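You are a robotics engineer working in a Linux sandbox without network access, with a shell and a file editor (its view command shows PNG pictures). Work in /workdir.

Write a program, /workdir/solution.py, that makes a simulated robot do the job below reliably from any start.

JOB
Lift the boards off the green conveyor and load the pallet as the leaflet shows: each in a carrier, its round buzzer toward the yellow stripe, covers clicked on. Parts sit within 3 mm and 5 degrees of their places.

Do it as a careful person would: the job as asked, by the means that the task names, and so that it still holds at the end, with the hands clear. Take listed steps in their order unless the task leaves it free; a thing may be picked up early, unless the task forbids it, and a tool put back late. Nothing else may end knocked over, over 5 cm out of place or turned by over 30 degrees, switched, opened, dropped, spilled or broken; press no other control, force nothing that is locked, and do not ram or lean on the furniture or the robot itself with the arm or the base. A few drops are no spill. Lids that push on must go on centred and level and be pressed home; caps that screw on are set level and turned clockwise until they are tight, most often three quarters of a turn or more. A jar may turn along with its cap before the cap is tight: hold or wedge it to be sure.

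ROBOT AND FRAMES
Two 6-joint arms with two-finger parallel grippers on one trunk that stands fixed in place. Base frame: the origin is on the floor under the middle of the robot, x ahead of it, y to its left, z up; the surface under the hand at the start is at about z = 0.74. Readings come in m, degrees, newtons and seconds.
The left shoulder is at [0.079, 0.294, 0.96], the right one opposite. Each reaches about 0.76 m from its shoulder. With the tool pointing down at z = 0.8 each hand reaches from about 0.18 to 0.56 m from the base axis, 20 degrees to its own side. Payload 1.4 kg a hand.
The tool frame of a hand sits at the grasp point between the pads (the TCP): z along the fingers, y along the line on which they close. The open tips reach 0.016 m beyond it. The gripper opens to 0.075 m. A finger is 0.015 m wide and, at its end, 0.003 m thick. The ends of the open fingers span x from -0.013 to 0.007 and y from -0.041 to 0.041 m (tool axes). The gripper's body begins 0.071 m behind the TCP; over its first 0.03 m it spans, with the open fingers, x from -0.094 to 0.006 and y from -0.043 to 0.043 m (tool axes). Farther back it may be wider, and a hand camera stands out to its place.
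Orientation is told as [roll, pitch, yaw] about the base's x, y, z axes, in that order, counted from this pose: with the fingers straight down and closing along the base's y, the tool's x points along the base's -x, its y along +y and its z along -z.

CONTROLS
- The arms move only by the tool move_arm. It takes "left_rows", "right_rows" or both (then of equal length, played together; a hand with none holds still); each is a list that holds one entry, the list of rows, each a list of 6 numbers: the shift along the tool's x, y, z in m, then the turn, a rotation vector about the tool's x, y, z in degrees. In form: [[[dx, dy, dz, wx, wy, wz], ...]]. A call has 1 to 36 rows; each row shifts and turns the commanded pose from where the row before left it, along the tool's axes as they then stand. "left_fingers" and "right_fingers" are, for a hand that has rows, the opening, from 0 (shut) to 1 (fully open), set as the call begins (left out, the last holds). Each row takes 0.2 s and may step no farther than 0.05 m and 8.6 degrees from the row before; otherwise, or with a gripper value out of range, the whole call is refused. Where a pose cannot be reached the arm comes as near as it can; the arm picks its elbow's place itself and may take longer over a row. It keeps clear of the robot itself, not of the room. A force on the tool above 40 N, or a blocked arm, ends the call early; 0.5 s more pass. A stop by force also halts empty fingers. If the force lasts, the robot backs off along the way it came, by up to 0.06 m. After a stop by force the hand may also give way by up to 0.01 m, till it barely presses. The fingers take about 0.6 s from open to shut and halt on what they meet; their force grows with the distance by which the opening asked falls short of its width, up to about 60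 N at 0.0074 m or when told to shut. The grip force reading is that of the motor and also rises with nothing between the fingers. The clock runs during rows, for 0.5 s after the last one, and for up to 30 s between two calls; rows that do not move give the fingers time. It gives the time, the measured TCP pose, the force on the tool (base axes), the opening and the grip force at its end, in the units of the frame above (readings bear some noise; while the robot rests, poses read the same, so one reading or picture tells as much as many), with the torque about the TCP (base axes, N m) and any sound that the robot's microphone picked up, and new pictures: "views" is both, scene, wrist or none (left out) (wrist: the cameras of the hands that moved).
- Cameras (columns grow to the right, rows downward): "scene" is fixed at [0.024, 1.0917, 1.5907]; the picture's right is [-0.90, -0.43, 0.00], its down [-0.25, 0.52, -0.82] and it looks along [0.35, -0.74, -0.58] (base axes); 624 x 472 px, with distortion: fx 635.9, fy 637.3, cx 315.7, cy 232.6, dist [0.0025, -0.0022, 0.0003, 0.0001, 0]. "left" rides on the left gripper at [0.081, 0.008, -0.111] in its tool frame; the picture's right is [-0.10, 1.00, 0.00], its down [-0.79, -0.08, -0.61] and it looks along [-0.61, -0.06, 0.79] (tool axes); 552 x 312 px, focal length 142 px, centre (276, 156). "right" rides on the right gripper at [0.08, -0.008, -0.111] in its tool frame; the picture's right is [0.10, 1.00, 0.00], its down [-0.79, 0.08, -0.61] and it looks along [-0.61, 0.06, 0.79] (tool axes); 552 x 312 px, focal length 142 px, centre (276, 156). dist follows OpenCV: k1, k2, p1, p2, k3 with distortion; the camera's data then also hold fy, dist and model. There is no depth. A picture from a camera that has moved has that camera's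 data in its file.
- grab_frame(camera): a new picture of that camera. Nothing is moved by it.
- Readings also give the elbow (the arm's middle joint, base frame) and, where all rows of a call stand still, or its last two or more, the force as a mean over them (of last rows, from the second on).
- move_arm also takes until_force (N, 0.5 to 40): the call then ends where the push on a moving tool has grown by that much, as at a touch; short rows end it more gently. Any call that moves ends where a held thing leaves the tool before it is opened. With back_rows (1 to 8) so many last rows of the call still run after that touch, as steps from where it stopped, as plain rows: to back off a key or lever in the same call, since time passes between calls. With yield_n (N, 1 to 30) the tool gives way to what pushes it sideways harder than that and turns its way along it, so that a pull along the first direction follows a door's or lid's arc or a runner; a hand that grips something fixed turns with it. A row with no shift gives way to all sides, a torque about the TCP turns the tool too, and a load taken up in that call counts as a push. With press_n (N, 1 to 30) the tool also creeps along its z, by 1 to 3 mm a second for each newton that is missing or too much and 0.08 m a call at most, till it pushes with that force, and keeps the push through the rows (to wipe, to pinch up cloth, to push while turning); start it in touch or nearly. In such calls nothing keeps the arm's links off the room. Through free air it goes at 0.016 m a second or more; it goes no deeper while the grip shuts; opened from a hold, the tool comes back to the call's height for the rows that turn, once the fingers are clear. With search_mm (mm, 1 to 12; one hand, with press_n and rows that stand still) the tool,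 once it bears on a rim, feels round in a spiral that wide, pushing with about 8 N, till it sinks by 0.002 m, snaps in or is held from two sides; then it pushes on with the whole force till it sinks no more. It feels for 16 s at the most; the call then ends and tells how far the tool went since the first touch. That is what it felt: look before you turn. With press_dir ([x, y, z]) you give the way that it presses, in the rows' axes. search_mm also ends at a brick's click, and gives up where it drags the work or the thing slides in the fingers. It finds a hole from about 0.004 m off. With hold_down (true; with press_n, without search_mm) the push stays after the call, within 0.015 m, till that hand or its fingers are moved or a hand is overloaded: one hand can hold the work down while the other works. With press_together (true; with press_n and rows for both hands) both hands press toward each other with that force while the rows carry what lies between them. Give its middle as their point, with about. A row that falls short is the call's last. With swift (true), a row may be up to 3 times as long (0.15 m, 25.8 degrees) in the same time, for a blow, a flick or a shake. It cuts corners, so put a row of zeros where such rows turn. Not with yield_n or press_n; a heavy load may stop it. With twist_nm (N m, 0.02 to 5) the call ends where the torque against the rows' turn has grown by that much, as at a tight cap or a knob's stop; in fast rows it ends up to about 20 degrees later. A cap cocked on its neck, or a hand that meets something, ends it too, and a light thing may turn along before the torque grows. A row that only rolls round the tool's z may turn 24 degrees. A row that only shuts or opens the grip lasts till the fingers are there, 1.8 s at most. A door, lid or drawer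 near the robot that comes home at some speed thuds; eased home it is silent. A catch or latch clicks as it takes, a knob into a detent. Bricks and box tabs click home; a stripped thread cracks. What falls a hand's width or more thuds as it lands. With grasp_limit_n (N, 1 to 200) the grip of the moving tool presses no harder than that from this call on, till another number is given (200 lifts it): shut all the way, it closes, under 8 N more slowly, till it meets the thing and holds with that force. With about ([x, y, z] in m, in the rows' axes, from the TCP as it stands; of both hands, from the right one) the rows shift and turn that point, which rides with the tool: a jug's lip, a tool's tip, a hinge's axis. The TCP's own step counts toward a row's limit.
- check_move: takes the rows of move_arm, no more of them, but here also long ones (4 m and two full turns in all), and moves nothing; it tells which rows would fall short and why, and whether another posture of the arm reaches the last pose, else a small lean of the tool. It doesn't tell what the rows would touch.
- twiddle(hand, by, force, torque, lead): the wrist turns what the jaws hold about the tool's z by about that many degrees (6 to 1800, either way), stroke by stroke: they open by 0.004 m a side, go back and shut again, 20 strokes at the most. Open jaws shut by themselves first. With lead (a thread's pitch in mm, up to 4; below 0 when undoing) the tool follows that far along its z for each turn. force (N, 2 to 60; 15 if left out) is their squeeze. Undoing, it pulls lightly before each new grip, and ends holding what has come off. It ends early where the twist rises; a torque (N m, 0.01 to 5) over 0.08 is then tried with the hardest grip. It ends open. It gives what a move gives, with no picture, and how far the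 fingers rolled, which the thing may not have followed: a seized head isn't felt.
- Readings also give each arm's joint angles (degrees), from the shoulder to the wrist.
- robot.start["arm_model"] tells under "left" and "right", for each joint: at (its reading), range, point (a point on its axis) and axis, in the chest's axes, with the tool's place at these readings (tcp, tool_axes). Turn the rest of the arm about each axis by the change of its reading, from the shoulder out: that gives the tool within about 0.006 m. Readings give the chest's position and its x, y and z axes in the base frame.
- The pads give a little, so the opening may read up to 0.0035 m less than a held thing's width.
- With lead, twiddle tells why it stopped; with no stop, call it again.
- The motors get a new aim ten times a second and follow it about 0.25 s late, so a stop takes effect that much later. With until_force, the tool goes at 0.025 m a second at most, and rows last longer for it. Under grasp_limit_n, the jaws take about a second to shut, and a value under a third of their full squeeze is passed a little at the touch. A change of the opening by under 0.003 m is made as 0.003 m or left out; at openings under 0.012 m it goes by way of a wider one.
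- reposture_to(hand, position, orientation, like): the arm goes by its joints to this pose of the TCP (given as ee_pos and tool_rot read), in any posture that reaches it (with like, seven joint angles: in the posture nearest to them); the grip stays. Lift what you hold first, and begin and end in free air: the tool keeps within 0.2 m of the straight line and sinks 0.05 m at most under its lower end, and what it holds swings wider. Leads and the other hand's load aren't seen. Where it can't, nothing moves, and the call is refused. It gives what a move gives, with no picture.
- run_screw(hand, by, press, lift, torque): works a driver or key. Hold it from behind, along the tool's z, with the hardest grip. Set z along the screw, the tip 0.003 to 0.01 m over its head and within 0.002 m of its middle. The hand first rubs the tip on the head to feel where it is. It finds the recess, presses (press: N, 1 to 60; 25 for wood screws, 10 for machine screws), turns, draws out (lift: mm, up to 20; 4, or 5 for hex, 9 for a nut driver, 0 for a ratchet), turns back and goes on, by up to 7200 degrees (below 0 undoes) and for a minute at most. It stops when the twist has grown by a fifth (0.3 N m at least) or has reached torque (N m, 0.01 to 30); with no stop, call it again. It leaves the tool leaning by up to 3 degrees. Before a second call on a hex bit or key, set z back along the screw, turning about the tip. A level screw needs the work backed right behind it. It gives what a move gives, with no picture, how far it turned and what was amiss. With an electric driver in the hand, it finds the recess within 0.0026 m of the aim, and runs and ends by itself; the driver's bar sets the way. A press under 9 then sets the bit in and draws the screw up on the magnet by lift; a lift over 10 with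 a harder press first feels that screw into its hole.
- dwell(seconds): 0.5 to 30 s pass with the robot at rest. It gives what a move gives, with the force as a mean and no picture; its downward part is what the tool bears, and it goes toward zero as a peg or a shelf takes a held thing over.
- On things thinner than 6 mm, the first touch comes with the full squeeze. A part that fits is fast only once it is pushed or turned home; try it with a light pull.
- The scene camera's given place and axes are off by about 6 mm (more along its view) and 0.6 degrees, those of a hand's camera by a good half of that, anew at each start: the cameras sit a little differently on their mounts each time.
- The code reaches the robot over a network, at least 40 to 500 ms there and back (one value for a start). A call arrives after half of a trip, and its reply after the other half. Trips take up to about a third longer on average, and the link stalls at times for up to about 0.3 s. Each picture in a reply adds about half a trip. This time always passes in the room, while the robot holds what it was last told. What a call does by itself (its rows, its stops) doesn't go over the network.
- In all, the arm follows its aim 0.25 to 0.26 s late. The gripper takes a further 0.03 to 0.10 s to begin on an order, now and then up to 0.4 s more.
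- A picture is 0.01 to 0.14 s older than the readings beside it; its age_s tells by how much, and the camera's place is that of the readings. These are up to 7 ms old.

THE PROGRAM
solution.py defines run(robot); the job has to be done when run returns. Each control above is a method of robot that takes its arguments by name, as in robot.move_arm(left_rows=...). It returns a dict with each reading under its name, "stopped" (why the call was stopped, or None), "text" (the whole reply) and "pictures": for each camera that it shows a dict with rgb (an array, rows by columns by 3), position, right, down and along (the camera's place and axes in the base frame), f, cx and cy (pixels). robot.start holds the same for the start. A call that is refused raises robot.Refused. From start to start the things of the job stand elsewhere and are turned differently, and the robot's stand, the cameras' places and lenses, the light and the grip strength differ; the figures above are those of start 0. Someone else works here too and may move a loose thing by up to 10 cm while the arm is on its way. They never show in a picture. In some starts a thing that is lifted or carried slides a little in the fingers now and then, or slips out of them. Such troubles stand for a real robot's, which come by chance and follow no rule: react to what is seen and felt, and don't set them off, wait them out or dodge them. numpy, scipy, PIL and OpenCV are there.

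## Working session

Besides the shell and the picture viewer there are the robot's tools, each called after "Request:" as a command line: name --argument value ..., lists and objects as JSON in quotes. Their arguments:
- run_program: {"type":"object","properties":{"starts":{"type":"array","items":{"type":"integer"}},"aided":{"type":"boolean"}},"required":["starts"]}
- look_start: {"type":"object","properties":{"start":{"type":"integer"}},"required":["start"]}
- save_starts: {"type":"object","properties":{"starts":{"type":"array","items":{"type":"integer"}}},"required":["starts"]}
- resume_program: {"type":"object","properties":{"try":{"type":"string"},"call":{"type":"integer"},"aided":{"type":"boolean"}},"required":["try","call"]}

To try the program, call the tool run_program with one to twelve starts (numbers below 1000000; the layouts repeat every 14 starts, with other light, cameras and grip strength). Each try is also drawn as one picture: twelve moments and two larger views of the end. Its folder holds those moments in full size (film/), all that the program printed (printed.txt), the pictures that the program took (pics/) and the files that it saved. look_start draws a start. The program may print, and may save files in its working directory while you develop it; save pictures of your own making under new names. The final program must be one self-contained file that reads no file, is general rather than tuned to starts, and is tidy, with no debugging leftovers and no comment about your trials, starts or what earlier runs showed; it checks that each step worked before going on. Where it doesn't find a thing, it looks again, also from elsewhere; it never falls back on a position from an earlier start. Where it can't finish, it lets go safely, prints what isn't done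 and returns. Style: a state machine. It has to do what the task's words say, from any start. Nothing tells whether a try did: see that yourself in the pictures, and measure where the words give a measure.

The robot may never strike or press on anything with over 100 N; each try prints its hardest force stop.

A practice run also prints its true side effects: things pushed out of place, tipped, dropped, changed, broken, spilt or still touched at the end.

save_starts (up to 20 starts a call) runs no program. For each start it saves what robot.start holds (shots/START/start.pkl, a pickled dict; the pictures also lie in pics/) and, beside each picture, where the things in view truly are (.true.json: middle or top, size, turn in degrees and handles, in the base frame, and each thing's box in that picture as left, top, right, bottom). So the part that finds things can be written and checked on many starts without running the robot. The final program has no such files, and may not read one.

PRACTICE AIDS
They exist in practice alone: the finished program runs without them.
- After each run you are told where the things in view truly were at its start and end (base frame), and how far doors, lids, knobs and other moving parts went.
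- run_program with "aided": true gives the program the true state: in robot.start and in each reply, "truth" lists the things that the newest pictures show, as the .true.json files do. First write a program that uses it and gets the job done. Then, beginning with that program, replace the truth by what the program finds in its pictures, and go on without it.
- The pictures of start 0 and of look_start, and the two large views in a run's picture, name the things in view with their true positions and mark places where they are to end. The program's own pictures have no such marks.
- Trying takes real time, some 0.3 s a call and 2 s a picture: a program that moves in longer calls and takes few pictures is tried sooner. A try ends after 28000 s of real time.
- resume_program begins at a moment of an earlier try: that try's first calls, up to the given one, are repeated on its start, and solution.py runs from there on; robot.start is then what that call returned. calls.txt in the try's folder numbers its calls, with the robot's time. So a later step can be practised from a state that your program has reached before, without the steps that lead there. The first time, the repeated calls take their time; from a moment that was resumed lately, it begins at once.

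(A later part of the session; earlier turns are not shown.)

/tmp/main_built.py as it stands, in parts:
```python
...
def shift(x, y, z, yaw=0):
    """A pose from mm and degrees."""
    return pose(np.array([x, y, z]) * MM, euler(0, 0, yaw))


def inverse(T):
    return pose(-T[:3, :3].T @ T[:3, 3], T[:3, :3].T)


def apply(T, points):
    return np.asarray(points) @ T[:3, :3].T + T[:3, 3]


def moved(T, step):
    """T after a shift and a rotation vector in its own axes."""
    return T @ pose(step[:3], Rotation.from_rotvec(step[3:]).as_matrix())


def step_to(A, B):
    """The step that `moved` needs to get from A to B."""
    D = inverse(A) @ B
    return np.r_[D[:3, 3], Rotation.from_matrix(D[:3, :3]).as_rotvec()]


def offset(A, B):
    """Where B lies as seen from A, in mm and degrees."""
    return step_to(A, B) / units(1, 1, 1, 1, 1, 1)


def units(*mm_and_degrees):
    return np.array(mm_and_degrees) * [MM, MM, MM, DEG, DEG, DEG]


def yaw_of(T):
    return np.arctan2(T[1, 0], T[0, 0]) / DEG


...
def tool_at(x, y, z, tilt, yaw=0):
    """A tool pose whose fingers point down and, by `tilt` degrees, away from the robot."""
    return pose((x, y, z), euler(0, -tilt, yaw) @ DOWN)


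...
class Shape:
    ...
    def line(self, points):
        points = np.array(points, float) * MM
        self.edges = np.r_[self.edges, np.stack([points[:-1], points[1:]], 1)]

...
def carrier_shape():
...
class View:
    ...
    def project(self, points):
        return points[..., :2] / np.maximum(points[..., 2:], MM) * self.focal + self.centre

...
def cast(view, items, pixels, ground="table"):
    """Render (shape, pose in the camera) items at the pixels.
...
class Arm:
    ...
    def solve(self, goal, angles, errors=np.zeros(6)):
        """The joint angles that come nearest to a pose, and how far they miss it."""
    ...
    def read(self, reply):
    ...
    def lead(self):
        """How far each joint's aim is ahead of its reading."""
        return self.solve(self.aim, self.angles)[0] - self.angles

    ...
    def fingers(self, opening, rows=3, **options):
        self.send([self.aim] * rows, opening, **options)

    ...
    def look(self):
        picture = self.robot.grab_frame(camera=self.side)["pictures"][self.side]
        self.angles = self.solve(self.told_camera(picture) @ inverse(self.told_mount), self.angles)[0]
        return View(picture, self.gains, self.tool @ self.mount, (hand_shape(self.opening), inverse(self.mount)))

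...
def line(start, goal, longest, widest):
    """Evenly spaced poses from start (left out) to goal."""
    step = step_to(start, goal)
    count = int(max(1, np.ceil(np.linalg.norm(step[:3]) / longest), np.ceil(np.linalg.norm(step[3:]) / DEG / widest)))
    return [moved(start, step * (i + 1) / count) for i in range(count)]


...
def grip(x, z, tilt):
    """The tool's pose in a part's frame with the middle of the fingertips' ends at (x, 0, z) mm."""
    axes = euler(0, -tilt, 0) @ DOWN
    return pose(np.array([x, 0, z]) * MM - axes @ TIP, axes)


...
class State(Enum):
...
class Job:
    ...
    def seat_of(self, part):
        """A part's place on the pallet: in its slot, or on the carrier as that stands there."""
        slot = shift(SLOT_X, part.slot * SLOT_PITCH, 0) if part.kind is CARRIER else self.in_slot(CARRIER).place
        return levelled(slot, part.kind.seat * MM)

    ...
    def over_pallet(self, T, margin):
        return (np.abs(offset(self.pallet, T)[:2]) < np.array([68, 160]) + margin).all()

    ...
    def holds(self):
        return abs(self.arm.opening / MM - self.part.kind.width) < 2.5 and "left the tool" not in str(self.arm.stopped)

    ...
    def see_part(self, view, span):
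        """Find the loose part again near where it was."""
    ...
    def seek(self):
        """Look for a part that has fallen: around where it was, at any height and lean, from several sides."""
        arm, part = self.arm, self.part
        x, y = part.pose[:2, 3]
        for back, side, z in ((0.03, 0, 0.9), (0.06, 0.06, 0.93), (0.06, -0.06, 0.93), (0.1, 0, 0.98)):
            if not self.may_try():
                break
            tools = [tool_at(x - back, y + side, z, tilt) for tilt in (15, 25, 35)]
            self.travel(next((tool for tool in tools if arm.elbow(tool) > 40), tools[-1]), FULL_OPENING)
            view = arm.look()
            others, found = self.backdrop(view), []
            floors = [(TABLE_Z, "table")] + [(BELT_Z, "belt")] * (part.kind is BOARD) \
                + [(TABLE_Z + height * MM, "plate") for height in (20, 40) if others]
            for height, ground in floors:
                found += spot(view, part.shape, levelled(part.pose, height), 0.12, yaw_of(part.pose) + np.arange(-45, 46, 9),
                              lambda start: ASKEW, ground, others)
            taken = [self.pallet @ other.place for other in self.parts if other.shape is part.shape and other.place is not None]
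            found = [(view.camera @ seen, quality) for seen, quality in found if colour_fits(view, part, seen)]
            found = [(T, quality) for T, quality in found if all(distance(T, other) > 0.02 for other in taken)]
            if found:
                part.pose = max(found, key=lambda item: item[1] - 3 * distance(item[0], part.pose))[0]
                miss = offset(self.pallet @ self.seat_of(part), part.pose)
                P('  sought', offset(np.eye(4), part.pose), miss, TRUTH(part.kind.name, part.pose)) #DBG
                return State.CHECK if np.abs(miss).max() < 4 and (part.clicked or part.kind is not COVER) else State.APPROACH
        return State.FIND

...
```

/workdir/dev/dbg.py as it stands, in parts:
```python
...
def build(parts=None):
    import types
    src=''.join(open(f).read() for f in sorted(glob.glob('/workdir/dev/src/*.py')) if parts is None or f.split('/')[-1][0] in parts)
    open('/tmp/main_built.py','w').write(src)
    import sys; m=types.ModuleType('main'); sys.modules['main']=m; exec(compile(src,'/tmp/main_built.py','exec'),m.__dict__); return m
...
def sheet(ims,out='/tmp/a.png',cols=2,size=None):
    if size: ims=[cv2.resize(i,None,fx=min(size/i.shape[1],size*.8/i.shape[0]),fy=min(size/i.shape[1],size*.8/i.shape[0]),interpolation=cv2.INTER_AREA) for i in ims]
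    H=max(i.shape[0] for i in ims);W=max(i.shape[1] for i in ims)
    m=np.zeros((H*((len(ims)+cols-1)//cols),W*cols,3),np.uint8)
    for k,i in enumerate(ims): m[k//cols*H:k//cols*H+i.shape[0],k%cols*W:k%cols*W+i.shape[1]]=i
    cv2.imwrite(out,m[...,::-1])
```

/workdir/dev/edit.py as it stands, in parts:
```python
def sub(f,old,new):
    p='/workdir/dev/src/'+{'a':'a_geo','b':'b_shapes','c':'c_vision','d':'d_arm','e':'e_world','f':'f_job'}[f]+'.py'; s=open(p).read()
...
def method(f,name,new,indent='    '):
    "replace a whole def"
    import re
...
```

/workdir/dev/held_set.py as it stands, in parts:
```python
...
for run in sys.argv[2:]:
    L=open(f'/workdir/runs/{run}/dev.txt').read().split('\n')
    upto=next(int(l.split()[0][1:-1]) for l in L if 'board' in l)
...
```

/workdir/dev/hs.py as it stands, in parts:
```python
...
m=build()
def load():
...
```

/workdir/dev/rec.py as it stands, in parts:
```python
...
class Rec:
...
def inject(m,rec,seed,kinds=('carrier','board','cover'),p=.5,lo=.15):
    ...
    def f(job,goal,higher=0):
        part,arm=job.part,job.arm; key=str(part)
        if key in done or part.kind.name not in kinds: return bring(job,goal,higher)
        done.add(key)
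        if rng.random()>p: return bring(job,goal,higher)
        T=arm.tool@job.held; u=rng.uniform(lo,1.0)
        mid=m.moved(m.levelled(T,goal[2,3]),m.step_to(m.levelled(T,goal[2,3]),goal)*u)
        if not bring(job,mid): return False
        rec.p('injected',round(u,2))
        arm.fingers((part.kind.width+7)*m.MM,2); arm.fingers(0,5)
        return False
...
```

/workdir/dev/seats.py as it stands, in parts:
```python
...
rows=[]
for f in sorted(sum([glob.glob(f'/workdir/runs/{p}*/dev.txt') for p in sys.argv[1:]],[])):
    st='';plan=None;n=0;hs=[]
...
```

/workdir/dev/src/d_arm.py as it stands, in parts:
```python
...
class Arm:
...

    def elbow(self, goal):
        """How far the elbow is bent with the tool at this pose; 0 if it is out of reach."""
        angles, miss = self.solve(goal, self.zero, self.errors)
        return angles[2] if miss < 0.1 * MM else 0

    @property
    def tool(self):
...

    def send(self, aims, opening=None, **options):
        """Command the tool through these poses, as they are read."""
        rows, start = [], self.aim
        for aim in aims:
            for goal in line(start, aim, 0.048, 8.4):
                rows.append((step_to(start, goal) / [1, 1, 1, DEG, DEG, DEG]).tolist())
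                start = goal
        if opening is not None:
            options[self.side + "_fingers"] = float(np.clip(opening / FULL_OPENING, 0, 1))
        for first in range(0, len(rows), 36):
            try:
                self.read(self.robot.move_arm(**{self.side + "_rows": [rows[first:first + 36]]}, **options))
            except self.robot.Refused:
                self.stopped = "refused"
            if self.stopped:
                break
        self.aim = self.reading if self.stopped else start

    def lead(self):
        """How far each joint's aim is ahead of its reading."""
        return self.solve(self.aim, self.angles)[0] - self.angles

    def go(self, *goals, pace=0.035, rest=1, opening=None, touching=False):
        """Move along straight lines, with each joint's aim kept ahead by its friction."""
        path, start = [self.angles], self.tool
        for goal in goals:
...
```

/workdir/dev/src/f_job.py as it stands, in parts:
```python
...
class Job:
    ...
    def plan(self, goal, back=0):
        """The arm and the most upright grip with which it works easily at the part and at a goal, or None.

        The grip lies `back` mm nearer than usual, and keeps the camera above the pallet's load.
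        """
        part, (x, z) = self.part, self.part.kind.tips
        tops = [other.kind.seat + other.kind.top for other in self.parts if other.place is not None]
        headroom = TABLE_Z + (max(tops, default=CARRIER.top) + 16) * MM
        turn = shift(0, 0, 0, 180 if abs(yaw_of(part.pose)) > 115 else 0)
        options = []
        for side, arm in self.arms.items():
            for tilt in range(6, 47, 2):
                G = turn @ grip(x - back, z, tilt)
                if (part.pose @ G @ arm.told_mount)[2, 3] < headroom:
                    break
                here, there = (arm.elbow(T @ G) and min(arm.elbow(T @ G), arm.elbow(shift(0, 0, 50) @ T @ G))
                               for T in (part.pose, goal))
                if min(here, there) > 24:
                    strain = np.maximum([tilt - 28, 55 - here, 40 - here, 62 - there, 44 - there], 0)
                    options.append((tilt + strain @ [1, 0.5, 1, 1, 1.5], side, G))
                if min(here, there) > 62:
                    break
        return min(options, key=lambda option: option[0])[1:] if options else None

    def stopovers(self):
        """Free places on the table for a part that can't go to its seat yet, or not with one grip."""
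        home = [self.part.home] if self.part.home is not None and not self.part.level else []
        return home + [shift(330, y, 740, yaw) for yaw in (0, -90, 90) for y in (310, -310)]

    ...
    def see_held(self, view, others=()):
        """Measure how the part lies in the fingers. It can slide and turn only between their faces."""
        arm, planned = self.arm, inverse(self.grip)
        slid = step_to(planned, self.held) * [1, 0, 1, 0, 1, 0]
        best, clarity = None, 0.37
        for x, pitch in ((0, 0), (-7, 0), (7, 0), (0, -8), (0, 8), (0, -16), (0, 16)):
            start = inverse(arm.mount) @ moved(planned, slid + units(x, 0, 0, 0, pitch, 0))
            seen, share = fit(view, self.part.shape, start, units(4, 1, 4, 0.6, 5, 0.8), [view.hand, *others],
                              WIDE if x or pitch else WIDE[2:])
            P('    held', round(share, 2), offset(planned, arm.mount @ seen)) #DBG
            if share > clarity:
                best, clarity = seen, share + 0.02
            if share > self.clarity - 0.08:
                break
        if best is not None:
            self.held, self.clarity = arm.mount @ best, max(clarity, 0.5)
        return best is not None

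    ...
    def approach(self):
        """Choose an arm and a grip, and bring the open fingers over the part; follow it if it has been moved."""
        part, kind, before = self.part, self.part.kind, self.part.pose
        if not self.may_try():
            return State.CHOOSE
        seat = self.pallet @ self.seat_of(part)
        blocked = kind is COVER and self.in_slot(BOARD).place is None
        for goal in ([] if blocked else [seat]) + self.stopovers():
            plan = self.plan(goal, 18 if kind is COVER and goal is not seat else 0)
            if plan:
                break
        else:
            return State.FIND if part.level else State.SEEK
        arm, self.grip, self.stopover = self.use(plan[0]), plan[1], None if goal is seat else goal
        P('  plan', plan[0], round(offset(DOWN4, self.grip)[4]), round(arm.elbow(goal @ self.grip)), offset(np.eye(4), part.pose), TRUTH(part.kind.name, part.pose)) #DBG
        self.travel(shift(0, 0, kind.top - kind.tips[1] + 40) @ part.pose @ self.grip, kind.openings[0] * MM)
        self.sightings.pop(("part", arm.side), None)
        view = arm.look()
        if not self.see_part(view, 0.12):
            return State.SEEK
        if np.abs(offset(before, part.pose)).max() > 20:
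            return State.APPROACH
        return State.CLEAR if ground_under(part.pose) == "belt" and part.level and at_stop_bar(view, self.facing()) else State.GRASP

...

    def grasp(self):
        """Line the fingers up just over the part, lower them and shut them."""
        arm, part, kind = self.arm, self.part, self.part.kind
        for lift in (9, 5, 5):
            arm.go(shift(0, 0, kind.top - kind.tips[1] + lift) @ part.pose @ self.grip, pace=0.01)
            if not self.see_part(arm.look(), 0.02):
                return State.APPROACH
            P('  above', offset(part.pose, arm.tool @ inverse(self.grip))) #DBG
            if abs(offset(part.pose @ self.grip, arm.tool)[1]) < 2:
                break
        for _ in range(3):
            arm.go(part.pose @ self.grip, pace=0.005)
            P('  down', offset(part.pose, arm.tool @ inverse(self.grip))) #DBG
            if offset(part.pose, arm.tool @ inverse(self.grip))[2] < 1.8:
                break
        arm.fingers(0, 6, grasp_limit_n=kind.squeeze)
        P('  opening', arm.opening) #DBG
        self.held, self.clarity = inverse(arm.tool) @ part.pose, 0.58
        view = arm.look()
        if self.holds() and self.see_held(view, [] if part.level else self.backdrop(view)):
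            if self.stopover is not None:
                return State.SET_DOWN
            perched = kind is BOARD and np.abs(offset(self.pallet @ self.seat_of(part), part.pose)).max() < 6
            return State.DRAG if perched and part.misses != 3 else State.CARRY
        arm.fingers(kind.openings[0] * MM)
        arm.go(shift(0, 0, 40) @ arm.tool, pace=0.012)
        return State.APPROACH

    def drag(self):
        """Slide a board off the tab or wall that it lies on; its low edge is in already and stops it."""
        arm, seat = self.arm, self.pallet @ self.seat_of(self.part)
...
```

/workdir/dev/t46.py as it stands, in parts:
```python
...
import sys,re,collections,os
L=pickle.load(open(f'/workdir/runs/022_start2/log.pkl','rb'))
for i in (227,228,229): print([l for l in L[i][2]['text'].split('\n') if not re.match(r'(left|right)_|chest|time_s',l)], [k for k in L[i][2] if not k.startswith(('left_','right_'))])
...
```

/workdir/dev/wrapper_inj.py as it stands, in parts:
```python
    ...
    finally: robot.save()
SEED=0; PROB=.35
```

```bash
cd /workdir/dev; cat > t49.py <<'E'
from hs import *
import collections
D,eps=load(); S=m.SHAPES['carrier']
names=[]
for k,(planes,corners,colours,clear) in enumerate(S.solids):
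    c=corners.mean(0)*1e3
    for p,col in zip(planes,colours): names.append((k,tuple(c[:2].round()),tuple(p[:3].round(1)+0) if k<5 else ('top' if p[2]>.5 else 'side'),int(col[1])))
cols=collections.defaultdict(list)
def meas(d,T,tag):
    v=d['view']; q=v.project(m.apply(T,np.concatenate([s[1] for s in S.solids]))); lo=np.maximum(q.min(0)-3,0); hi=np.minimum(q.max(0)+3,v.size-1)
    px=np.stack(np.meshgrid(np.arange(lo[0],hi[0],.33),np.arange(lo[1],hi[1],.33)),-1)
    face=m.cast(v,[(S,T)]+d['others'],px)[1]; c=v.colours(px)
    for f in np.unique(face):
        if 0<f<=len(names):
            mk=cv2.erode((face==f).astype(np.uint8),np.ones((3,3)))>0
            if mk.sum()>15: cols[names[f-1],tag].append(np.median(c[mk],0))
for e in eps:
    T0=e[0]['T0']
    for i,d in enumerate(e[:4]): meas(d,m.fit(d['view'],S,T0,m.units(4,1,4,.6,5,.8),d['others'],(1.5,1.5,1.5))[0],'held0' if i==0 else 'held')
for d in D:
    if d['by']=='judge' and d['q']>.65: meas(d,d['T'],'pal' if len(d['others'])>1 else 'tab')
for n in dict.fromkeys(names):
    s=[f"{t}:{np.median(cols[n,t],0).round().astype(int)}±{np.std(np.array(cols[n,t])[:,1]):.0f}" for t in('tab','held0','held','pal') if len(cols[n,t])>8]
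    if s: print(*[str(x).replace('np.float64','') for x in n],*s)
E
python3 t49.py
```

```text
0 ((0.0), (0.0)) ((-1.0), (0.0), (0.0)) 95 tab:[80 85 83]±28 held0:[76 83 79]±29 held:[154 146 129]±48 pal:[49 44 37]±25
0 ((0.0), (0.0)) ((0.0), (0.0), (1.0)) 137 tab:[124 118 105]±15 held0:[109 105  93]±13 held:[122 117 103]±15 pal:[132 125 111]±16
1 ((0.0), (-33.0)) ((-1.0), (0.0), (0.0)) 95 tab:[100 103  98]±18 held0:[ 98 100  96]±20 held:[141 139 120]±24 pal:[124 113  98]±19
1 ((0.0), (-33.0)) ((0.0), (0.0), (1.0)) 137 tab:[129 128 117]±23 held0:[103 100  91]±18 held:[114 110 102]±25 pal:[148 143 132]±21
1 ((0.0), (-33.0)) ((0.0), (1.0), (0.0)) 95 tab:[123 117 102]±17 held0:[106 102  92]±16 held:[105  99  86]±18 pal:[121 114  99]±21
2 ((-50.0), (0.0)) ((-1.0), (0.0), (0.0)) 87 tab:[100 104  98]±16 held0:[101 105  99]±17 held:[136 133 111]±18 pal:[110  97  75]±16
2 ((-50.0), (0.0)) ((0.0), (0.0), (1.0)) 137 tab:[160 155 146]±27 held0:[147 143 132]±25 held:[172 166 154]±30 pal:[192 187 170]±30
3 ((0.0), (33.0)) ((-1.0), (0.0), (0.0)) 95 tab:[ 99 104  98]±17 held0:[83 88 84]±26 held:[132 125 110]±31 pal:[116 108  92]±18
3 ((0.0), (33.0)) ((0.0), (-1.0), (0.0)) 95 tab:[74 72 62]±10 held0:[71 69 61]±11 held:[75 72 62]±11 pal:[79 76 65]±11
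3 ((0.0), (33.0)) ((0.0), (0.0), (1.0)) 137 tab:[158 156 147]±26 held0:[120 116 107]±19 held:[141 138 127]±24 pal:[186 180 167]±26
4 ((50.0), (0.0)) ((-1.0), (0.0), (0.0)) 95 tab:[93 89 78]±16 held0:[79 76 66]±15 held:[78 75 65]±16 pal:[89 86 76]±17
5 ((-42.0), (-27.0)) side 87 tab:[88 85 75]±22 held0:[83 83 74]±20 held:[99 94 85]±28 pal:[93 88 76]±19
5 ((-42.0), (-27.0)) side 95 tab:[130 123 110]±21 held0:[124 117 103]±19 held:[153 143 125]±27 pal:[126 120 105]±22
5 ((-42.0), (-27.0)) top 137 tab:[132 126 111]±17 held0:[114 108  97]±14 held:[125 118 105]±16 pal:[146 137 124]±17
6 ((-42.0), (27.0)) side 87 tab:[92 90 83]±20 held0:[84 84 76]±19 held:[110 107  90]±24 pal:[89 84 73]±17
6 ((-42.0), (27.0)) side 95 tab:[94 91 79]±15 held0:[88 86 76]±16 held:[106 100  86]±23 pal:[104  99  85]±15
6 ((-42.0), (27.0)) top 137 tab:[148 143 128]±24 held0:[117 111  99]±21 held:[137 128 114]±26 pal:[160 154 140]±19
7 ((42.0), (-27.0)) side 95 tab:[74 70 61]±22 held0:[61 57 50]±20 held:[62 61 53]±19 pal:[72 69 60]±19
7 ((42.0), (-27.0)) top 137 tab:[127 125 118]±21 held0:[112 112 103]±22 held:[126 123 111]±21 pal:[137 135 124]±24
8 ((42.0), (27.0)) side 95 tab:[65 64 57]±19 held0:[56 54 48]±17 held:[56 54 48]±16 pal:[66 62 54]±16
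8 ((42.0), (27.0)) top 137 tab:[154 150 139]±21 held0:[140 138 127]±23 held:[139 137 124]±22 pal:[158 155 144]±22
```

```bash
cd /workdir/dev; cat > t50.py <<'E'
from hs import *
import sys
D,eps=load()
def paint(spec):
    S=m.carrier_shape(); out=[]
    if spec is None: return S
    for k,(planes,corners,colours,clear) in enumerate(S.solids):
        c=corners.mean(0); pal=spec['floor'] if k==0 else spec['far'] if c[0]>.03 else spec['metal']
        kinds=np.where(abs(planes[:,2])>.5,0,np.where(abs(planes[:,0])>abs(planes[:,1]),1,np.where(planes[:,1]>0,2,3)))
        out.append((planes,corners,np.array(pal,np.float32)[kinds],clear))
    S.solids=out; return S
M=[(144,138,126),(120,118,105),(112,107,95),(76,73,63)]
specs=dict(old=None,a=dict(floor=M,far=M,metal=M),b=dict(floor=[(122,117,104),(100,100,92)]+M[2:],far=[M[0]]+[(72,70,61)]*3,metal=[(150,145,134)]+M[1:]))
S0=m.SHAPES['carrier']; sig=m.units(4,1,4,.6,5,.8)
rng=np.random.default_rng(0); cases=[]
for e in eps:
    T0=e[0]['T0']; r=[m.fit(d['view'],S0,T0,sig,d['others'],(1.5,1.5,1.5))[0] for d in e[1:5]]
    ref=m.moved(T0,np.median([m.step_to(T0,T) for T in r],0))
    for i in (0,1,2,len(e)-1): cases.append((e[i],ref,i==0,m.moved(ref,m.units(*rng.normal(size=6)*[3,.3,2,.2,3,.3]))))
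for name in sys.argv[1:]:
    S=paint(specs[name])
    for label,reaches,pert in (('wide',m.WIDE,1),('track',(2,1.5,1.5),0)):
        R=[]
        for d,ref,first,T in cases:
            T2,q=m.fit(d['view'],S,T if pert else ref,sig,d['others'],reaches); R.append((m.offset(ref,T2)[0],q,first))
        R=np.array(R); print(name,label,*[f"| {'table' if f else 'pallet'} bad {np.mean(abs(R[R[:,2]==f,0])>1.5):.2f} med {np.median(R[R[:,2]==f,0]):.2f} q {np.median(R[R[:,2]==f,1]):.2f}" for f in (1,0)])
E
(python3 t50.py old a & python3 t50.py b; wait)
```

```text
b wide | table bad 0.74 med 2.43 q 0.60 | pallet bad 0.26 med 0.24 q 0.63
b track | table bad 0.15 med 0.61 q 0.57 | pallet bad 0.00 med 0.05 q 0.63
old wide | table bad 0.74 med 2.39 q 0.60 | pallet bad 0.25 med -0.01 q 0.65
old track | table bad 0.15 med 0.61 q 0.57 | pallet bad 0.00 med 0.05 q 0.63
a wide | table bad 0.78 med 2.44 q 0.60 | pallet bad 0.26 med 0.12 q 0.63
a track | table bad 0.15 med 0.60 q 0.57 | pallet bad 0.00 med 0.04 q 0.63
```

```bash
cd /workdir/dev; cat > e2.py <<'E'
from edit import *
method('d','send','''
    def send(self, aims, opening=None, **options):
        """Command the tool through these poses, as they are read."""
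        side, rows, start = self.side, [], self.aim
        for aim in aims:
            for goal in line(start, aim, 0.048, 8.4):
                rows.append((step_to(start, goal) / [1, 1, 1, DEG, DEG, DEG]).tolist())
                start = goal
        if opening is not None:
            options[side + "_fingers"] = float(np.clip(opening / FULL_OPENING, 0, 1))
        try:
            for first in range(0, len(rows), 36):
                reply = self.robot.move_arm(**{side + "_rows": [rows[first:first + 36]]}, **options)
                self.read(reply)
                if not self.stopped and "out of reach" in reply["text"]:
                    # The robot has cut its rows short; this tells it anew to aim at where it stands.
                    self.robot.reposture_to(hand=side, position=reply[side + "_ee_pos"],
                                            orientation=reply[side + "_tool_rot"], like=reply[side + "_joint angles"])
                    self.stopped = "out of reach"
                if self.stopped:
                    break
        except self.robot.Refused:
            self.stopped = "refused"
        self.aim = self.reading if self.stopped else start
''')
method('d','elbow','''
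    def elbow(self, goal):
        """How far the elbow is bent with the tool at this pose; 0 if that is out of reach or too near the trunk."""
        angles, miss = self.solve(goal, self.zero, self.errors)
        return angles[2] if miss < 0.1 * MM and angles[2] < 148 else 0
''')
sub('f',"""        return home + [shift(330, y, 740, yaw) for yaw in (0, -90, 90) for y in (310, -310)]""",
"""        return home + [shift(x, y, 740, yaw) for yaw in (0, -90, 90) for x, y in ((355, 460), (460, -340))]""")
sub('f',"18 if kind is COVER and goal is not seat else 0","0 if goal is seat else 18")
sub('f',"""        headroom = TABLE_Z + (max(tops, default=CARRIER.top) + 16) * MM
""","")
sub('f',"""                if (part.pose @ G @ arm.told_mount)[2, 3] < headroom:
""","""                camera = part.pose @ G @ arm.told_mount
                below = max([CARRIER.top, *tops]) if self.over_pallet(camera, 50) else CARRIER.top
                if camera[2, 3] < TABLE_Z + (below + 16) * MM:
""")
sub('f',"""        best, clarity = None, 0.37
""","""        # A wide search would take one face of the carrier's thin walls for the other.
        tracking = WIDE[5:] if self.part.kind is CARRIER else WIDE[2:]
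        best, clarity = None, 0.37
""")
sub('f',"WIDE if x or pitch else WIDE[2:])","WIDE if x or pitch else tracking)")
sub('f',"best, clarity = seen, share + 0.02","best, clarity = seen, share + 0.04")
sub('f',"if share > self.clarity - 0.08:","if share > self.clarity - 0.14:")
sub('f',"max(clarity, 0.5)","max(clarity, 0.56)")
method('f','grasp','''
    def grasp(self):
        """Line the fingers up just over the part, lower them and, unless they stand on something, shut them."""
        arm, part, kind = self.arm, self.part, self.part.kind
        for lift in (9, 5, 5, 5):
            arm.go(shift(0, 0, kind.top - kind.tips[1] + lift) @ part.pose @ self.grip, pace=0.01)
            if not self.see_part(arm.look(), 0.02):
                return State.APPROACH
            P('  above', offset(part.pose, arm.tool @ inverse(self.grip))) #DBG
            if abs(offset(part.pose @ self.grip, arm.tool)[1]) < 1.8:
                break
        for _ in range(3):
            arm.go(part.pose @ self.grip, pace=0.005)
            P('  down', offset(part.pose, arm.tool @ inverse(self.grip))) #DBG
            error = abs(offset(part.pose, arm.tool @ inverse(self.grip))[2])
            if not 1.8 < error < 10:
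                break
        if error < 3.5:
            arm.fingers(0, 6, grasp_limit_n=kind.squeeze)
            P('  opening', arm.opening) #DBG
            self.held, self.clarity = inverse(arm.tool) @ part.pose, 0.64
            if self.holds():
                if self.stopover is not None:
                    return State.SET_DOWN
                perched = kind is BOARD and np.abs(offset(self.pallet @ self.seat_of(part), part.pose)).max() < 6
                return State.DRAG if perched and part.misses != 3 else State.CARRY
            arm.fingers(kind.openings[0] * MM)
        arm.go(shift(0, 0, 40) @ arm.tool, pace=0.012)
        return State.APPROACH
''')
E
python3 e2.py; cat > ../solution.py <<'E'
import sys; sys.path.insert(0,'/workdir/dev')
from rec import *
def run(robot):
    m=build(); robot=Rec(robot); m.P=robot.p; m.TRUTH=robot.truth
    arm=m.Arm(robot,'right')
    def go(T): arm.go(T,rest=2); print(m.offset(T,arm.tool),arm.stopped,arm.angles,arm.lead())
    go(m.tool_at(.42,-.31,.88,10)); go(m.tool_at(.30,-.31,.86,40)); go(m.tool_at(.29,-.31,.80,40)); go(m.tool_at(.42,-.31,.88,10)); go(m.tool_at(.42,-.31,.85,10))
    go(m.tool_at(.7,-.31,.85,10)); go(m.tool_at(.42,-.31,.88,10)); go(m.tool_at(.42,-.31,.85,10))
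    for n,k,r in robot.log:
        if n=='reposture_to': print(k, r['right_ee_pos'], r['right_tool_rot'],r['time_s'], [l for l in r['text'].split('\n') if not l.startswith(('left_','right_'))])
    go(m.tool_at(.3,-.33,.95,0))
    arm=m.Arm(robot,'left')
    for t in (20,30,38,44):
        T=m.shift(355,460,740)@m.grip(-18,25.5,t); print(t,arm.elbow(T),arm.elbow(m.shift(0,0,50)@T),arm.elbow(m.shift(0,0,85)@T))
    T=m.shift(355,460,740)@m.grip(-18,25.5,36); go(m.shift(0,0,120)@T); go(m.shift(0,0,85)@T); go(T); go(m.shift(0,0,120)@T)
E
```

```text
(no output)
```

Request:
run_program --starts '[0]' --aided true

```text
start 0: the program ran to its end; ended at 33 s after 14 calls; force stops 0; side effects: none; picture: runs/023_start0/film.png
truly, at the start (base frame, m): board pallet middle [0.449, -0.02, 0.751], turned -91.0 degrees; aluminium board carrier middle [0.562, -0.252, 0.753], turned -84.0 degrees; aluminium board carrier middle [0.431, -0.288, 0.753], turned -82.0 degrees; aluminium board carrier middle [0.392, -0.46, 0.753], turned -100.0 degrees; green controller board middle [0.512, 0.374, 0.805], turned -87.0 degrees; blue controller board middle [0.519, 0.475, 0.805], turned -100.0 degrees; green controller board middle [0.513, 0.293, 0.805], turned -88.0 degrees; transit cover middle [0.594, 0.119, 0.758], turned -98.0 degrees; transit cover middle [0.599, 0.001, 0.758], turned -98.0 degrees; transit cover middle [0.595, -0.144, 0.758], turned -90.0 degrees
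truly, at the end (base frame, m): board pallet middle [0.449, -0.02, 0.751], turned -91.0 degrees; aluminium board carrier middle [0.559, -0.252, 0.753], turned -85.0 degrees; aluminium board carrier middle [0.431, -0.288, 0.753], turned -82.0 degrees; aluminium board carrier middle [0.392, -0.46, 0.753], turned -100.0 degrees; green controller board middle [0.512, 0.374, 0.805], turned -87.0 degrees; blue controller board middle [0.519, 0.475, 0.805], turned -100.0 degrees; green controller board middle [0.513, 0.293, 0.805], turned -88.0 degrees; transit cover middle [0.594, 0.119, 0.758], turned -98.0 degrees; transit cover middle [0.599, 0.001, 0.758], turned -98.0 degrees; transit cover middle [0.595, -0.144, 0.758], turned -90.0 degrees
[-0.69 -1.6   1.85  0.32  0.2   0.1 ] None [-1.65 23.29 98.92 47.98 90.04 -1.53] [ 0.38  0.95 -0.89 -0.6   0.35  0.61]
[-5.88  1.1  -1.72 -0.23 -1.   -0.15] None [ -3.27 -27.95 159.52   7.48  87.63  -2.62] [-0.45 -0.87  0.82 -0.73 -0.55 -0.64]
[-22.79   1.2  -27.48  -0.39   1.7   -0.23] out of reach [ -3.49 -23.99 164.08   1.67  87.45  -2.98] [0. 0. 0. 0. 0. 0.]
[ 0.17 -0.4   0.98  0.03  0.2   0.2 ] None [-1.61 23.03 99.12 48.04 89.76 -1.39] [ 0.37  1.02 -0.85  0.62  0.48  0.47]
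[ 2.07 -0.2   3.09  0.02  0.7   0.1 ] None [ -1.58  25.77 103.04  41.88  89.76  -1.46] [ 0.37  0.52  0.67 -0.82  0.32 -0.23]
[ 56.63  -1.2  -14.05   0.33 -15.6    0.14] stopped in row 13 (right hand): the arm was blocked; the commanded pose is now the measured one [-1.08 70.64 23.47 60.29 89.88 -0.88] [0. 0. 0. 0. 0. 0.]
[ 9.69  0.7   2.56 -0.33  3.3  -0.19] None [-1.55 24.14 98.41 50.76 89.5  -1.74] [-0.34 -2.68  1.47 -2.15 -0.38 -0.42]
[ 1.22  0.2   2.32 -0.02  0.6  -0.1 ] None [ -1.5   25.74 102.86  42.    89.74  -1.58] [-0.35  0.13  1.21 -1.1   0.52  0.62]
{'hand': 'right', 'position': [0.2898, -0.3088, 0.8357], 'orientation': [0.2, -38.3, 0.3], 'like': [-3.4, -23.9, 0.0, 164.1, 1.6, 87.5, -2.9]} [0.2943, -0.309, 0.8385] [0.1, -39.5, 0.4] 7.9 ['time_s: 7.9', 'chest position: [0.0, 0.0001, 0.9599]', 'chest axes: [[1.0, 0.0, 0.0], [0.0, 1.0, 0.0], [0.0, 0.0, 1.0]]']
[ 0.8  0.8  0.3  0.1  0.3 -0.1] None [ -5.81   3.47 107.97  68.85  90.13  -5.91] [-0.58 -1.82  0.58  0.08  0.39 -0.64]
20 131.306404280836 127.13076970600986 122.92471246492376
30 140.86995062154233 136.79646658152225 132.58335152726133
38 147.90928087004448 144.1528896697817 140.03959118077324
44 0 0 145.47178846361192
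[ 0.79  0.4   2.24  0.14  0.5  -0.08] None [-37.71  -5.32 132.71  23.26  69.07 -32.14] [-0.4   0.69  0.62 -0.65 -0.86 -0.61]
[ 4.82 -1.5   2.52  0.38  0.9  -0.17] None [-37.77  -1.19 138.4   13.96  69.05 -32.3 ] [-0.4   0.41  0.27 -0.73 -0.95 -0.46]
[-0.44  1.2   0.04 -0.02 -0.2  -0.16] None [-38.08  14.88 146.09 -10.92  68.65 -32.14] [-0.13  0.69  0.49 -0.6  -0.65  0.25]
[-4.02 -0.3  -2.67 -0.36 -0.7   0.32] None [-37.59  -6.89 132.96  23.16  68.92 -31.94] [ 0.04 -0.83 -1.1   0.74  0.51  0.03]
```

```bash
cd /workdir/dev; cat > t51.py <<'E'
from dbg import *
import json
def top(s):
    r=pickle.load(open(f'/workdir/shots/{s}/start.pkl','rb'))['pictures']['scene']
    y,x=np.meshgrid(np.arange(.75,-.65,-.003),np.arange(.85,.1,-.003))
    P=np.stack([x,y,0*x+.74],-1)-r['position']; c=np.stack([P@np.array(r[k]) for k in('right','down','along')],-1)
    px=(c[...,:2]/c[...,2:]*r['f']+[r['cx'],r['cy']]).astype(np.float32)
    im=cv2.remap(np.ascontiguousarray(r['rgb'][...,:3]),px,None,cv2.INTER_LINEAR)
    for X,Y in((.365,.46),(.46,-.34)):
        a=lambda X,Y:(int((.75-Y)/.003),int((.85-X)/.003)); cv2.rectangle(im,a(X-.053,Y-.037),a(X+.053,Y+.037),(255,0,0))
    return im
sheet([top(s) for s in (0,1,2,5,9,12)],cols=2)
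E
python3 t51.py
```

```text
(no output)
```

View /tmp/a.png

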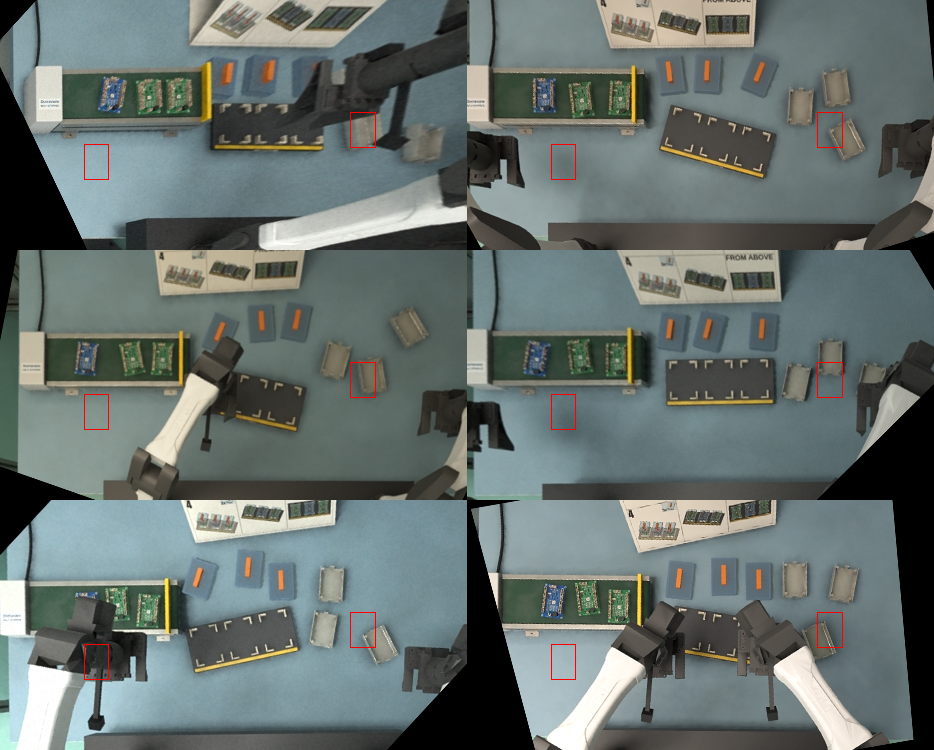

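```bash
cd /workdir/dev; python3 - <<'E'
from edit import *
sub('f',"((355, 460), (460, -340))","((360, 460), (460, -340))")
sub('d',"angles[2] < 148","angles[2] < 152")
sub('f',"yaw_of(part.pose) + np.arange(-45, 46, 9),","yaw_of(part.pose) + np.arange(-90, 90, 9),")
E
cp wrapper_inj.py ../solution.py; sed -i 's/^SEED=0; PROB=.35/SEED=0; PROB=.45/' ../solution.py
```

```text
(no output)
```

Request:
run_program --starts '[0,3,7,10,11,13]' --aided true

```text
start 0: the program ran to its end; ended at 785 s after 401 calls; force stops 0; side effects: none; picture: runs/024_start0/film.png
truly, at the start (base frame, m): board pallet middle [0.449, -0.02, 0.751], turned -91.0 degrees; aluminium board carrier middle [0.562, -0.252, 0.753], turned -84.0 degrees; aluminium board carrier middle [0.431, -0.288, 0.753], turned -82.0 degrees; aluminium board carrier middle [0.392, -0.46, 0.753], turned -100.0 degrees; green controller board middle [0.512, 0.374, 0.805], turned -87.0 degrees; blue controller board middle [0.519, 0.475, 0.805], turned -100.0 degrees; green controller board middle [0.513, 0.293, 0.805], turned -88.0 degrees; transit cover middle [0.594, 0.119, 0.758], turned -98.0 degrees; transit cover middle [0.599, 0.001, 0.758], turned -98.0 degrees; transit cover middle [0.595, -0.144, 0.758], turned -90.0 degrees
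truly, at the end (base frame, m): board pallet middle [0.449, -0.02, 0.751], turned -91.0 degrees; aluminium board carrier middle [0.456, 0.083, 0.766], turned -91.0 degrees; aluminium board carrier middle [0.453, -0.02, 0.766], turned -92.0 degrees; aluminium board carrier middle [0.451, -0.124, 0.766], turned -91.0 degrees; green controller board middle [0.452, -0.123, 0.781], turned -91.0 degrees; blue controller board middle [0.452, -0.021, 0.781], turned -92.0 degrees; green controller board middle [0.456, 0.082, 0.781], turned -91.0 degrees; transit cover middle [0.456, 0.083, 0.79], turned -91.0 degrees; transit cover middle [0.453, -0.02, 0.79], turned -92.0 degrees; transit cover middle [0.451, -0.124, 0.79], turned -91.0 degrees

start 3: the program ran to its end; ended at 695 s after 375 calls; force stops 0; side effects: none; picture: runs/024_start3/film.png
truly, at the start (base frame, m): board pallet middle [0.408, 0.0, 0.751], turned -85.0 degrees; aluminium board carrier middle [0.461, -0.255, 0.753], turned -88.0 degrees; aluminium board carrier middle [0.529, -0.347, 0.753], turned -82.0 degrees; aluminium board carrier middle [0.387, -0.392, 0.753], turned -57.0 degrees; green controller board middle [0.523, 0.368, 0.805], turned -85.0 degrees; blue controller board middle [0.522, 0.512, 0.805], turned -97.0 degrees; green controller board middle [0.534, 0.274, 0.805], turned -93.0 degrees; transit cover middle [0.596, 0.157, 0.758], turned -96.0 degrees; transit cover middle [0.612, 0.016, 0.758], turned -66.0 degrees; transit cover middle [0.584, -0.118, 0.758], turned -105.0 degrees
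truly, at the end (base frame, m): board pallet middle [0.408, 0.0, 0.751], turned -85.0 degrees; aluminium board carrier middle [0.413, 0.0, 0.766], turned -85.0 degrees; aluminium board carrier middle [0.422, -0.104, 0.766], turned -85.0 degrees; aluminium board carrier middle [0.404, 0.105, 0.766], turned -85.0 degrees; green controller board middle [0.422, -0.104, 0.781], turned -85.0 degrees; blue controller board middle [0.414, -0.001, 0.781], turned -85.0 degrees; green controller board middle [0.405, 0.105, 0.781], turned -85.0 degrees; transit cover middle [0.404, 0.105, 0.79], turned -85.0 degrees; transit cover middle [0.413, 0.0, 0.79], turned -86.0 degrees; transit cover middle [0.422, -0.104, 0.79], turned -85.0 degrees

start 7: the program ran to its end; ended at 849 s after 476 calls; force stops 0; side effects: none; picture: runs/024_start7/film.png
truly, at the start (base frame, m): board pallet middle [0.423, 0.015, 0.751], turned -103.0 degrees; aluminium board carrier middle [0.421, -0.238, 0.753], turned -75.0 degrees; aluminium board carrier middle [0.567, -0.356, 0.753], turned -97.0 degrees; aluminium board carrier middle [0.411, -0.457, 0.753], turned -105.0 degrees; green controller board middle [0.52, 0.37, 0.805], turned -84.0 degrees; blue controller board middle [0.516, 0.473, 0.805], turned -102.0 degrees; green controller board middle [0.529, 0.277, 0.805], turned -93.0 degrees; transit cover middle [0.619, 0.103, 0.758], turned -66.0 degrees; transit cover middle [0.613, -0.006, 0.758], turned -92.0 degrees; transit cover middle [0.61, -0.159, 0.758], turned -57.0 degrees
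truly, at the end (base frame, m): board pallet middle [0.422, 0.015, 0.751], turned -102.0 degrees; aluminium board carrier middle [0.449, 0.116, 0.766], turned -102.0 degrees; aluminium board carrier middle [0.425, 0.014, 0.766], turned -102.0 degrees; aluminium board carrier middle [0.403, -0.087, 0.766], turned -102.0 degrees; green controller board middle [0.388, 0.229, 0.753], turned 160.0 degrees; blue controller board middle [0.425, 0.013, 0.781], turned -102.0 degrees; green controller board middle [0.547, 0.162, 0.759], turned 93.0 degrees; transit cover middle [0.619, 0.103, 0.758], turned -66.0 degrees; transit cover middle [0.425, 0.014, 0.79], turned -102.0 degrees; transit cover middle [0.61, -0.159, 0.758], turned -57.0 degrees
Not done: the green board in the right slot.
Not done: the green board in the left slot.
Not done: the cover in the left slot.
Not done: the cover in the right slot.

start 10: the program ran to its end; ended at 1130 s after 643 calls; force stops 2, the hardest at 43 N; side effects: none; picture: runs/024_start10/film.png
truly, at the start (base frame, m): board pallet middle [0.422, 0.036, 0.751], turned -80.0 degrees; aluminium board carrier middle [0.524, -0.238, 0.753], turned -122.0 degrees; aluminium board carrier middle [0.381, -0.244, 0.753], turned -72.0 degrees; aluminium board carrier middle [0.525, -0.352, 0.753], turned -78.0 degrees; green controller board middle [0.52, 0.37, 0.805], turned -84.0 degrees; blue controller board middle [0.525, 0.484, 0.805], turned -93.0 degrees; green controller board middle [0.52, 0.275, 0.805], turned -93.0 degrees; transit cover middle [0.589, 0.097, 0.758], turned -96.0 degrees; transit cover middle [0.608, -0.006, 0.758], turned -89.0 degrees; transit cover middle [0.609, -0.1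, 0.758], turned -95.0 degrees
truly, at the end (base frame, m): board pallet middle [0.422, 0.036, 0.751], turned -80.0 degrees; aluminium board carrier middle [0.427, 0.037, 0.766], turned -80.0 degrees; aluminium board carrier middle [0.303, 0.274, 0.753], turned 35.0 degrees; aluminium board carrier middle [0.444, -0.067, 0.766], turned -80.0 degrees; green controller board middle [0.444, -0.067, 0.781], turned -81.0 degrees; blue controller board middle [0.383, 0.304, 0.747], turned 45.0 degrees; green controller board middle [0.428, 0.036, 0.781], turned -80.0 degrees; transit cover middle [0.427, 0.037, 0.79], turned -80.0 degrees; transit cover middle [0.539, 0.027, 0.769], turned -79.0 degrees; transit cover middle [0.538, -0.017, 0.785], turned -128.0 degrees
Not done: the cover in the left slot.
Not done: the cover in the right slot.

start 11: the program ran to its end; ended at 1372 s after 806 calls; force stops 0; side effects: none; picture: runs/024_start11/film.png
truly, at the start (base frame, m): board pallet middle [0.429, 0.033, 0.751], turned -95.0 degrees; aluminium board carrier middle [0.408, -0.236, 0.753], turned -126.0 degrees; aluminium board carrier middle [0.581, -0.288, 0.753], turned -59.0 degrees; aluminium board carrier middle [0.426, -0.491, 0.753], turned -77.0 degrees; green controller board middle [0.529, 0.367, 0.805], turned -89.0 degrees; blue controller board middle [0.52, 0.496, 0.805], turned -103.0 degrees; green controller board middle [0.52, 0.275, 0.805], turned -93.0 degrees; transit cover middle [0.604, 0.131, 0.758], turned -90.0 degrees; transit cover middle [0.613, -0.018, 0.758], turned -84.0 degrees; transit cover middle [0.591, -0.119, 0.758], turned -96.0 degrees
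truly, at the end (base frame, m): board pallet middle [0.429, 0.033, 0.751], turned -95.0 degrees; aluminium board carrier middle [0.442, 0.136, 0.766], turned -95.0 degrees; aluminium board carrier middle [0.434, 0.034, 0.766], turned -95.0 degrees; aluminium board carrier middle [0.425, -0.071, 0.766], turned -95.0 degrees; green controller board middle [0.426, -0.072, 0.781], turned -95.0 degrees; blue controller board middle [0.434, 0.034, 0.781], turned -94.0 degrees; green controller board middle [0.443, 0.135, 0.781], turned -95.0 degrees; transit cover middle [0.442, 0.136, 0.79], turned -95.0 degrees; transit cover middle [0.524, 0.024, 0.779], turned -80.0 degrees; transit cover middle [0.554, -0.41, 0.758], turned -97.0 degrees
Not done: the cover in the middle slot.
Not done: the cover in the right slot.

start 13: the program ran to its end; ended at 858 s after 495 calls; force stops 1, the hardest at 40 N; side effects: none; picture: runs/024_start13/film.png
truly, at the start (base frame, m): board pallet middle [0.411, 0.021, 0.751], turned -106.0 degrees; aluminium board carrier middle [0.58, -0.237, 0.753], turned -109.0 degrees; aluminium board carrier middle [0.4, -0.284, 0.753], turned -122.0 degrees; aluminium board carrier middle [0.467, -0.445, 0.753], turned -55.0 degrees; green controller board middle [0.512, 0.369, 0.805], turned -81.0 degrees; blue controller board middle [0.529, 0.496, 0.805], turned -97.0 degrees; green controller board middle [0.52, 0.275, 0.805], turned -93.0 degrees; transit cover middle [0.608, 0.154, 0.758], turned -93.0 degrees; transit cover middle [0.595, 0.038, 0.758], turned -83.0 degrees; transit cover middle [0.603, -0.076, 0.758], turned -97.0 degrees
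truly, at the end (base frame, m): board pallet middle [0.411, 0.021, 0.751], turned -106.0 degrees; aluminium board carrier middle [0.415, 0.02, 0.766], turned -106.0 degrees; aluminium board carrier middle [0.443, 0.12, 0.766], turned -106.0 degrees; aluminium board carrier middle [0.385, -0.08, 0.766], turned -106.0 degrees; green controller board middle [0.384, -0.08, 0.781], turned -105.0 degrees; blue controller board middle [0.416, 0.02, 0.781], turned -107.0 degrees; green controller board middle [0.443, 0.12, 0.781], turned -106.0 degrees; transit cover middle [0.402, 0.454, 0.787], turned -90.0 degrees; transit cover middle [0.5, -0.012, 0.78], turned -148.0 degrees; transit cover middle [0.443, 0.12, 0.79], turned -105.0 degrees
Not done: the cover in the middle slot.
Not done: the cover in the right slot.
```

```bash
cd /workdir/dev; cat > falls.py <<'E'
from dbg import *
import sys,re,os
for d in sorted(sum([glob.glob(f'/workdir/runs/{p}*') for p in sys.argv[1:]],[])):
    L=pickle.load(open(d+'/log.pkl','rb')); lines=[l.split() for l in open(d+'/dev.txt')]
    print(os.path.basename(d))
    for i,w in enumerate(lines):
        if w[1]=='RECOVER':
            n=int(w[0][1:-1]); who=' '.join(w[2:]).replace(' in the','').replace(' slot',''); inj=lines[i-1][1]=='injected' or lines[i-2][1]=='injected' or lines[i-3][1]=='injected'
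            seq=[]; so=None
            for x in lines[i+1:]:
                if x[1]=='sought' and so is None: so=' '.join(x[2:])
                if x[1].isupper() and x[1]!='CHECKED':
                    seq.append(x[1][:2].title() if x[1] not in('SEEK','SET_DOWN','CHOOSE') else {'SEEK':'K','SET_DOWN':'Sd','CHOOSE':'.'}[x[1]])
                    if x[1] in('SEAT','RECOVER') or len(seq)>14: break
            s=''
            if so:
                v=re.findall(r'-?\d+\.?\d*',so); s=f"saw {[round(float(a)) for a in v[:6]]} true {v[12:]}".replace("'","")
            print('  ',n,who,'inj' if inj else 'REAL',''.join(seq),s)
E
python3 falls.py 024
```

```text
024_start0
   59 carrier left inj CaSe 
   88 carrier right inj KApGrCaSe saw [421, -297, 737, 0, 0, -5] true [0.419, -0.298, 0.753, -6.0, 0, 0.74, 0.766]
   141 green board right inj KApGrCaSe saw [468, -7, 776, 0, 0, 0] true [0.462, -0.005, 0.784, 0.0, 0, 0.778, 0.791]
   241 cover middle inj KApGrCaSe saw [571, -10, 747, 0, 6, -8] true [0.569, -0.013, 0.765, -7.0, 7, 0.74, 0.789]
   313 cover right inj KApGrApGrCaSe saw [464, -159, 780, 2, 2, 26] true [0.471, -0.16, 0.785, 27.0, 26, 0.752, 0.818]
024_start10
   29 carrier middle REAL KApGrCaSe saw [368, -200, 742, 1, -1, 28] true [0.368, -0.203, 0.753, 28.0, 0, 0.74, 0.766]
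   201 green board left inj KApGrDrReChApGrDrReCh.FiApGr saw [408, 145, 779, 4, 1, 9] true [0.411, 0.143, 0.784, 10.0, 3, 0.775, 0.793]
   248 cover middle inj KApGrCaSe saw [596, 98, 738, 0, 0, -7] true [0.589, 0.098, 0.758, -6.0, 0, 0.74, 0.776]
   338 cover left inj KApGrApGrApGrApGrApGrApGrApGr saw [449, 52, 742, 2, -1, 9] true [0.427, 0.038, 0.79, 10.0, 0, 0.772, 0.808]
024_start11
   33 carrier middle inj KApGrCaSe saw [430, 17, 763, -8, 0, -11] true [0.432, 0.017, 0.772, -11.0, 9, 0.753, 0.791]
   72 carrier left inj KApGrCaSe saw [442, 130, 759, -6, 0, -5] true [0.441, 0.134, 0.77, -5.0, 8, 0.753, 0.788]
   167 green board right inj KApGrCaSe saw [442, 11, 779, -5, -2, -4] true [0.441, 0.015, 0.786, -4.0, 6, 0.774, 0.797]
   238 green board left inj KApGrCaSe saw [468, 167, 778, 4, -2, -19] true [0.46, 0.167, 0.794, -17.0, 26, 0.771, 0.817]
   288 cover middle inj KApKApGrCaSe saw [546, -90, 777, 6, 2, -7] true [0.591, -0.119, 0.758, -6.0, 0, 0.74, 0.776]
   729 cover left inj KApGrCaSe saw [576, 131, 739, 0, -2, -1] true [0.571, 0.133, 0.758, -1.0, 0, 0.74, 0.776]
024_start13
   54 carrier left inj KApGrCaSe saw [425, 70, 765, 1, 0, -17] true [0.428, 0.074, 0.775, -16.0, 0, 0.762, 0.788]
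   209 cover middle inj KApGrCaSe saw [609, 150, 739, -1, 0, -3] true [0.608, 0.154, 0.758, -3.0, 0, 0.74, 0.776]
024_start3
   59 carrier left REAL KApGrApKApGrCaSe saw [381, -228, 730, 9, 6, -68] true [0.385, -0.206, 0.76, 21.0, 8, 0.74, 0.779]
   109 carrier right inj KApGrCaRe saw [417, -111, 758, 2, -3, 7] true [0.422, -0.114, 0.771, 7.0, 9, 0.753, 0.789]
   126 carrier right REAL KApGrCaSe saw [421, -118, 763, -6, 0, 7] true [0.422, -0.116, 0.771, 7.0, 9, 0.753, 0.79]
   250 green board left inj KApGrCaSe saw [505, 241, 808, -15, 0, -5] true [0.505, 0.244, 0.814, -5.0, 18, 0.797, 0.831]
024_start7
   31 carrier middle inj KApGrCaSe saw [423, 15, 758, -5, 0, -11] true [0.426, 0.012, 0.77, -13.0, 8, 0.753, 0.788]
   75 carrier left inj KApGrCaSe saw [443, 84, 760, -12, 1, -14] true [0.443, 0.088, 0.773, -13.0, 13, 0.753, 0.794]
   165 green board right inj KApKApKApKApKAp.FiApGrCa saw [441, 112, 778, -2, 4, -13] true [0.448, 0.111, 0.774, -13.0, 22, 0.756, 0.792]
   215 blue board middle inj KApGrCaSe saw [384, 266, 743, -1, 2, 14] true [0.384, 0.264, 0.747, 15.0, 1, 0.74, 0.755]
   251 green board left inj KApGrApGrApGrApGrCaSe saw [446, 112, 771, -17, 4, -13] true [0.448, 0.111, 0.774, -13.0, 23, 0.756, 0.792]
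   443 cover middle inj KApGrCaSe saw [552, -1, 739, 0, -1, -5] true [0.556, 0.003, 0.758, -5.0, 0, 0.74, 0.776]
```

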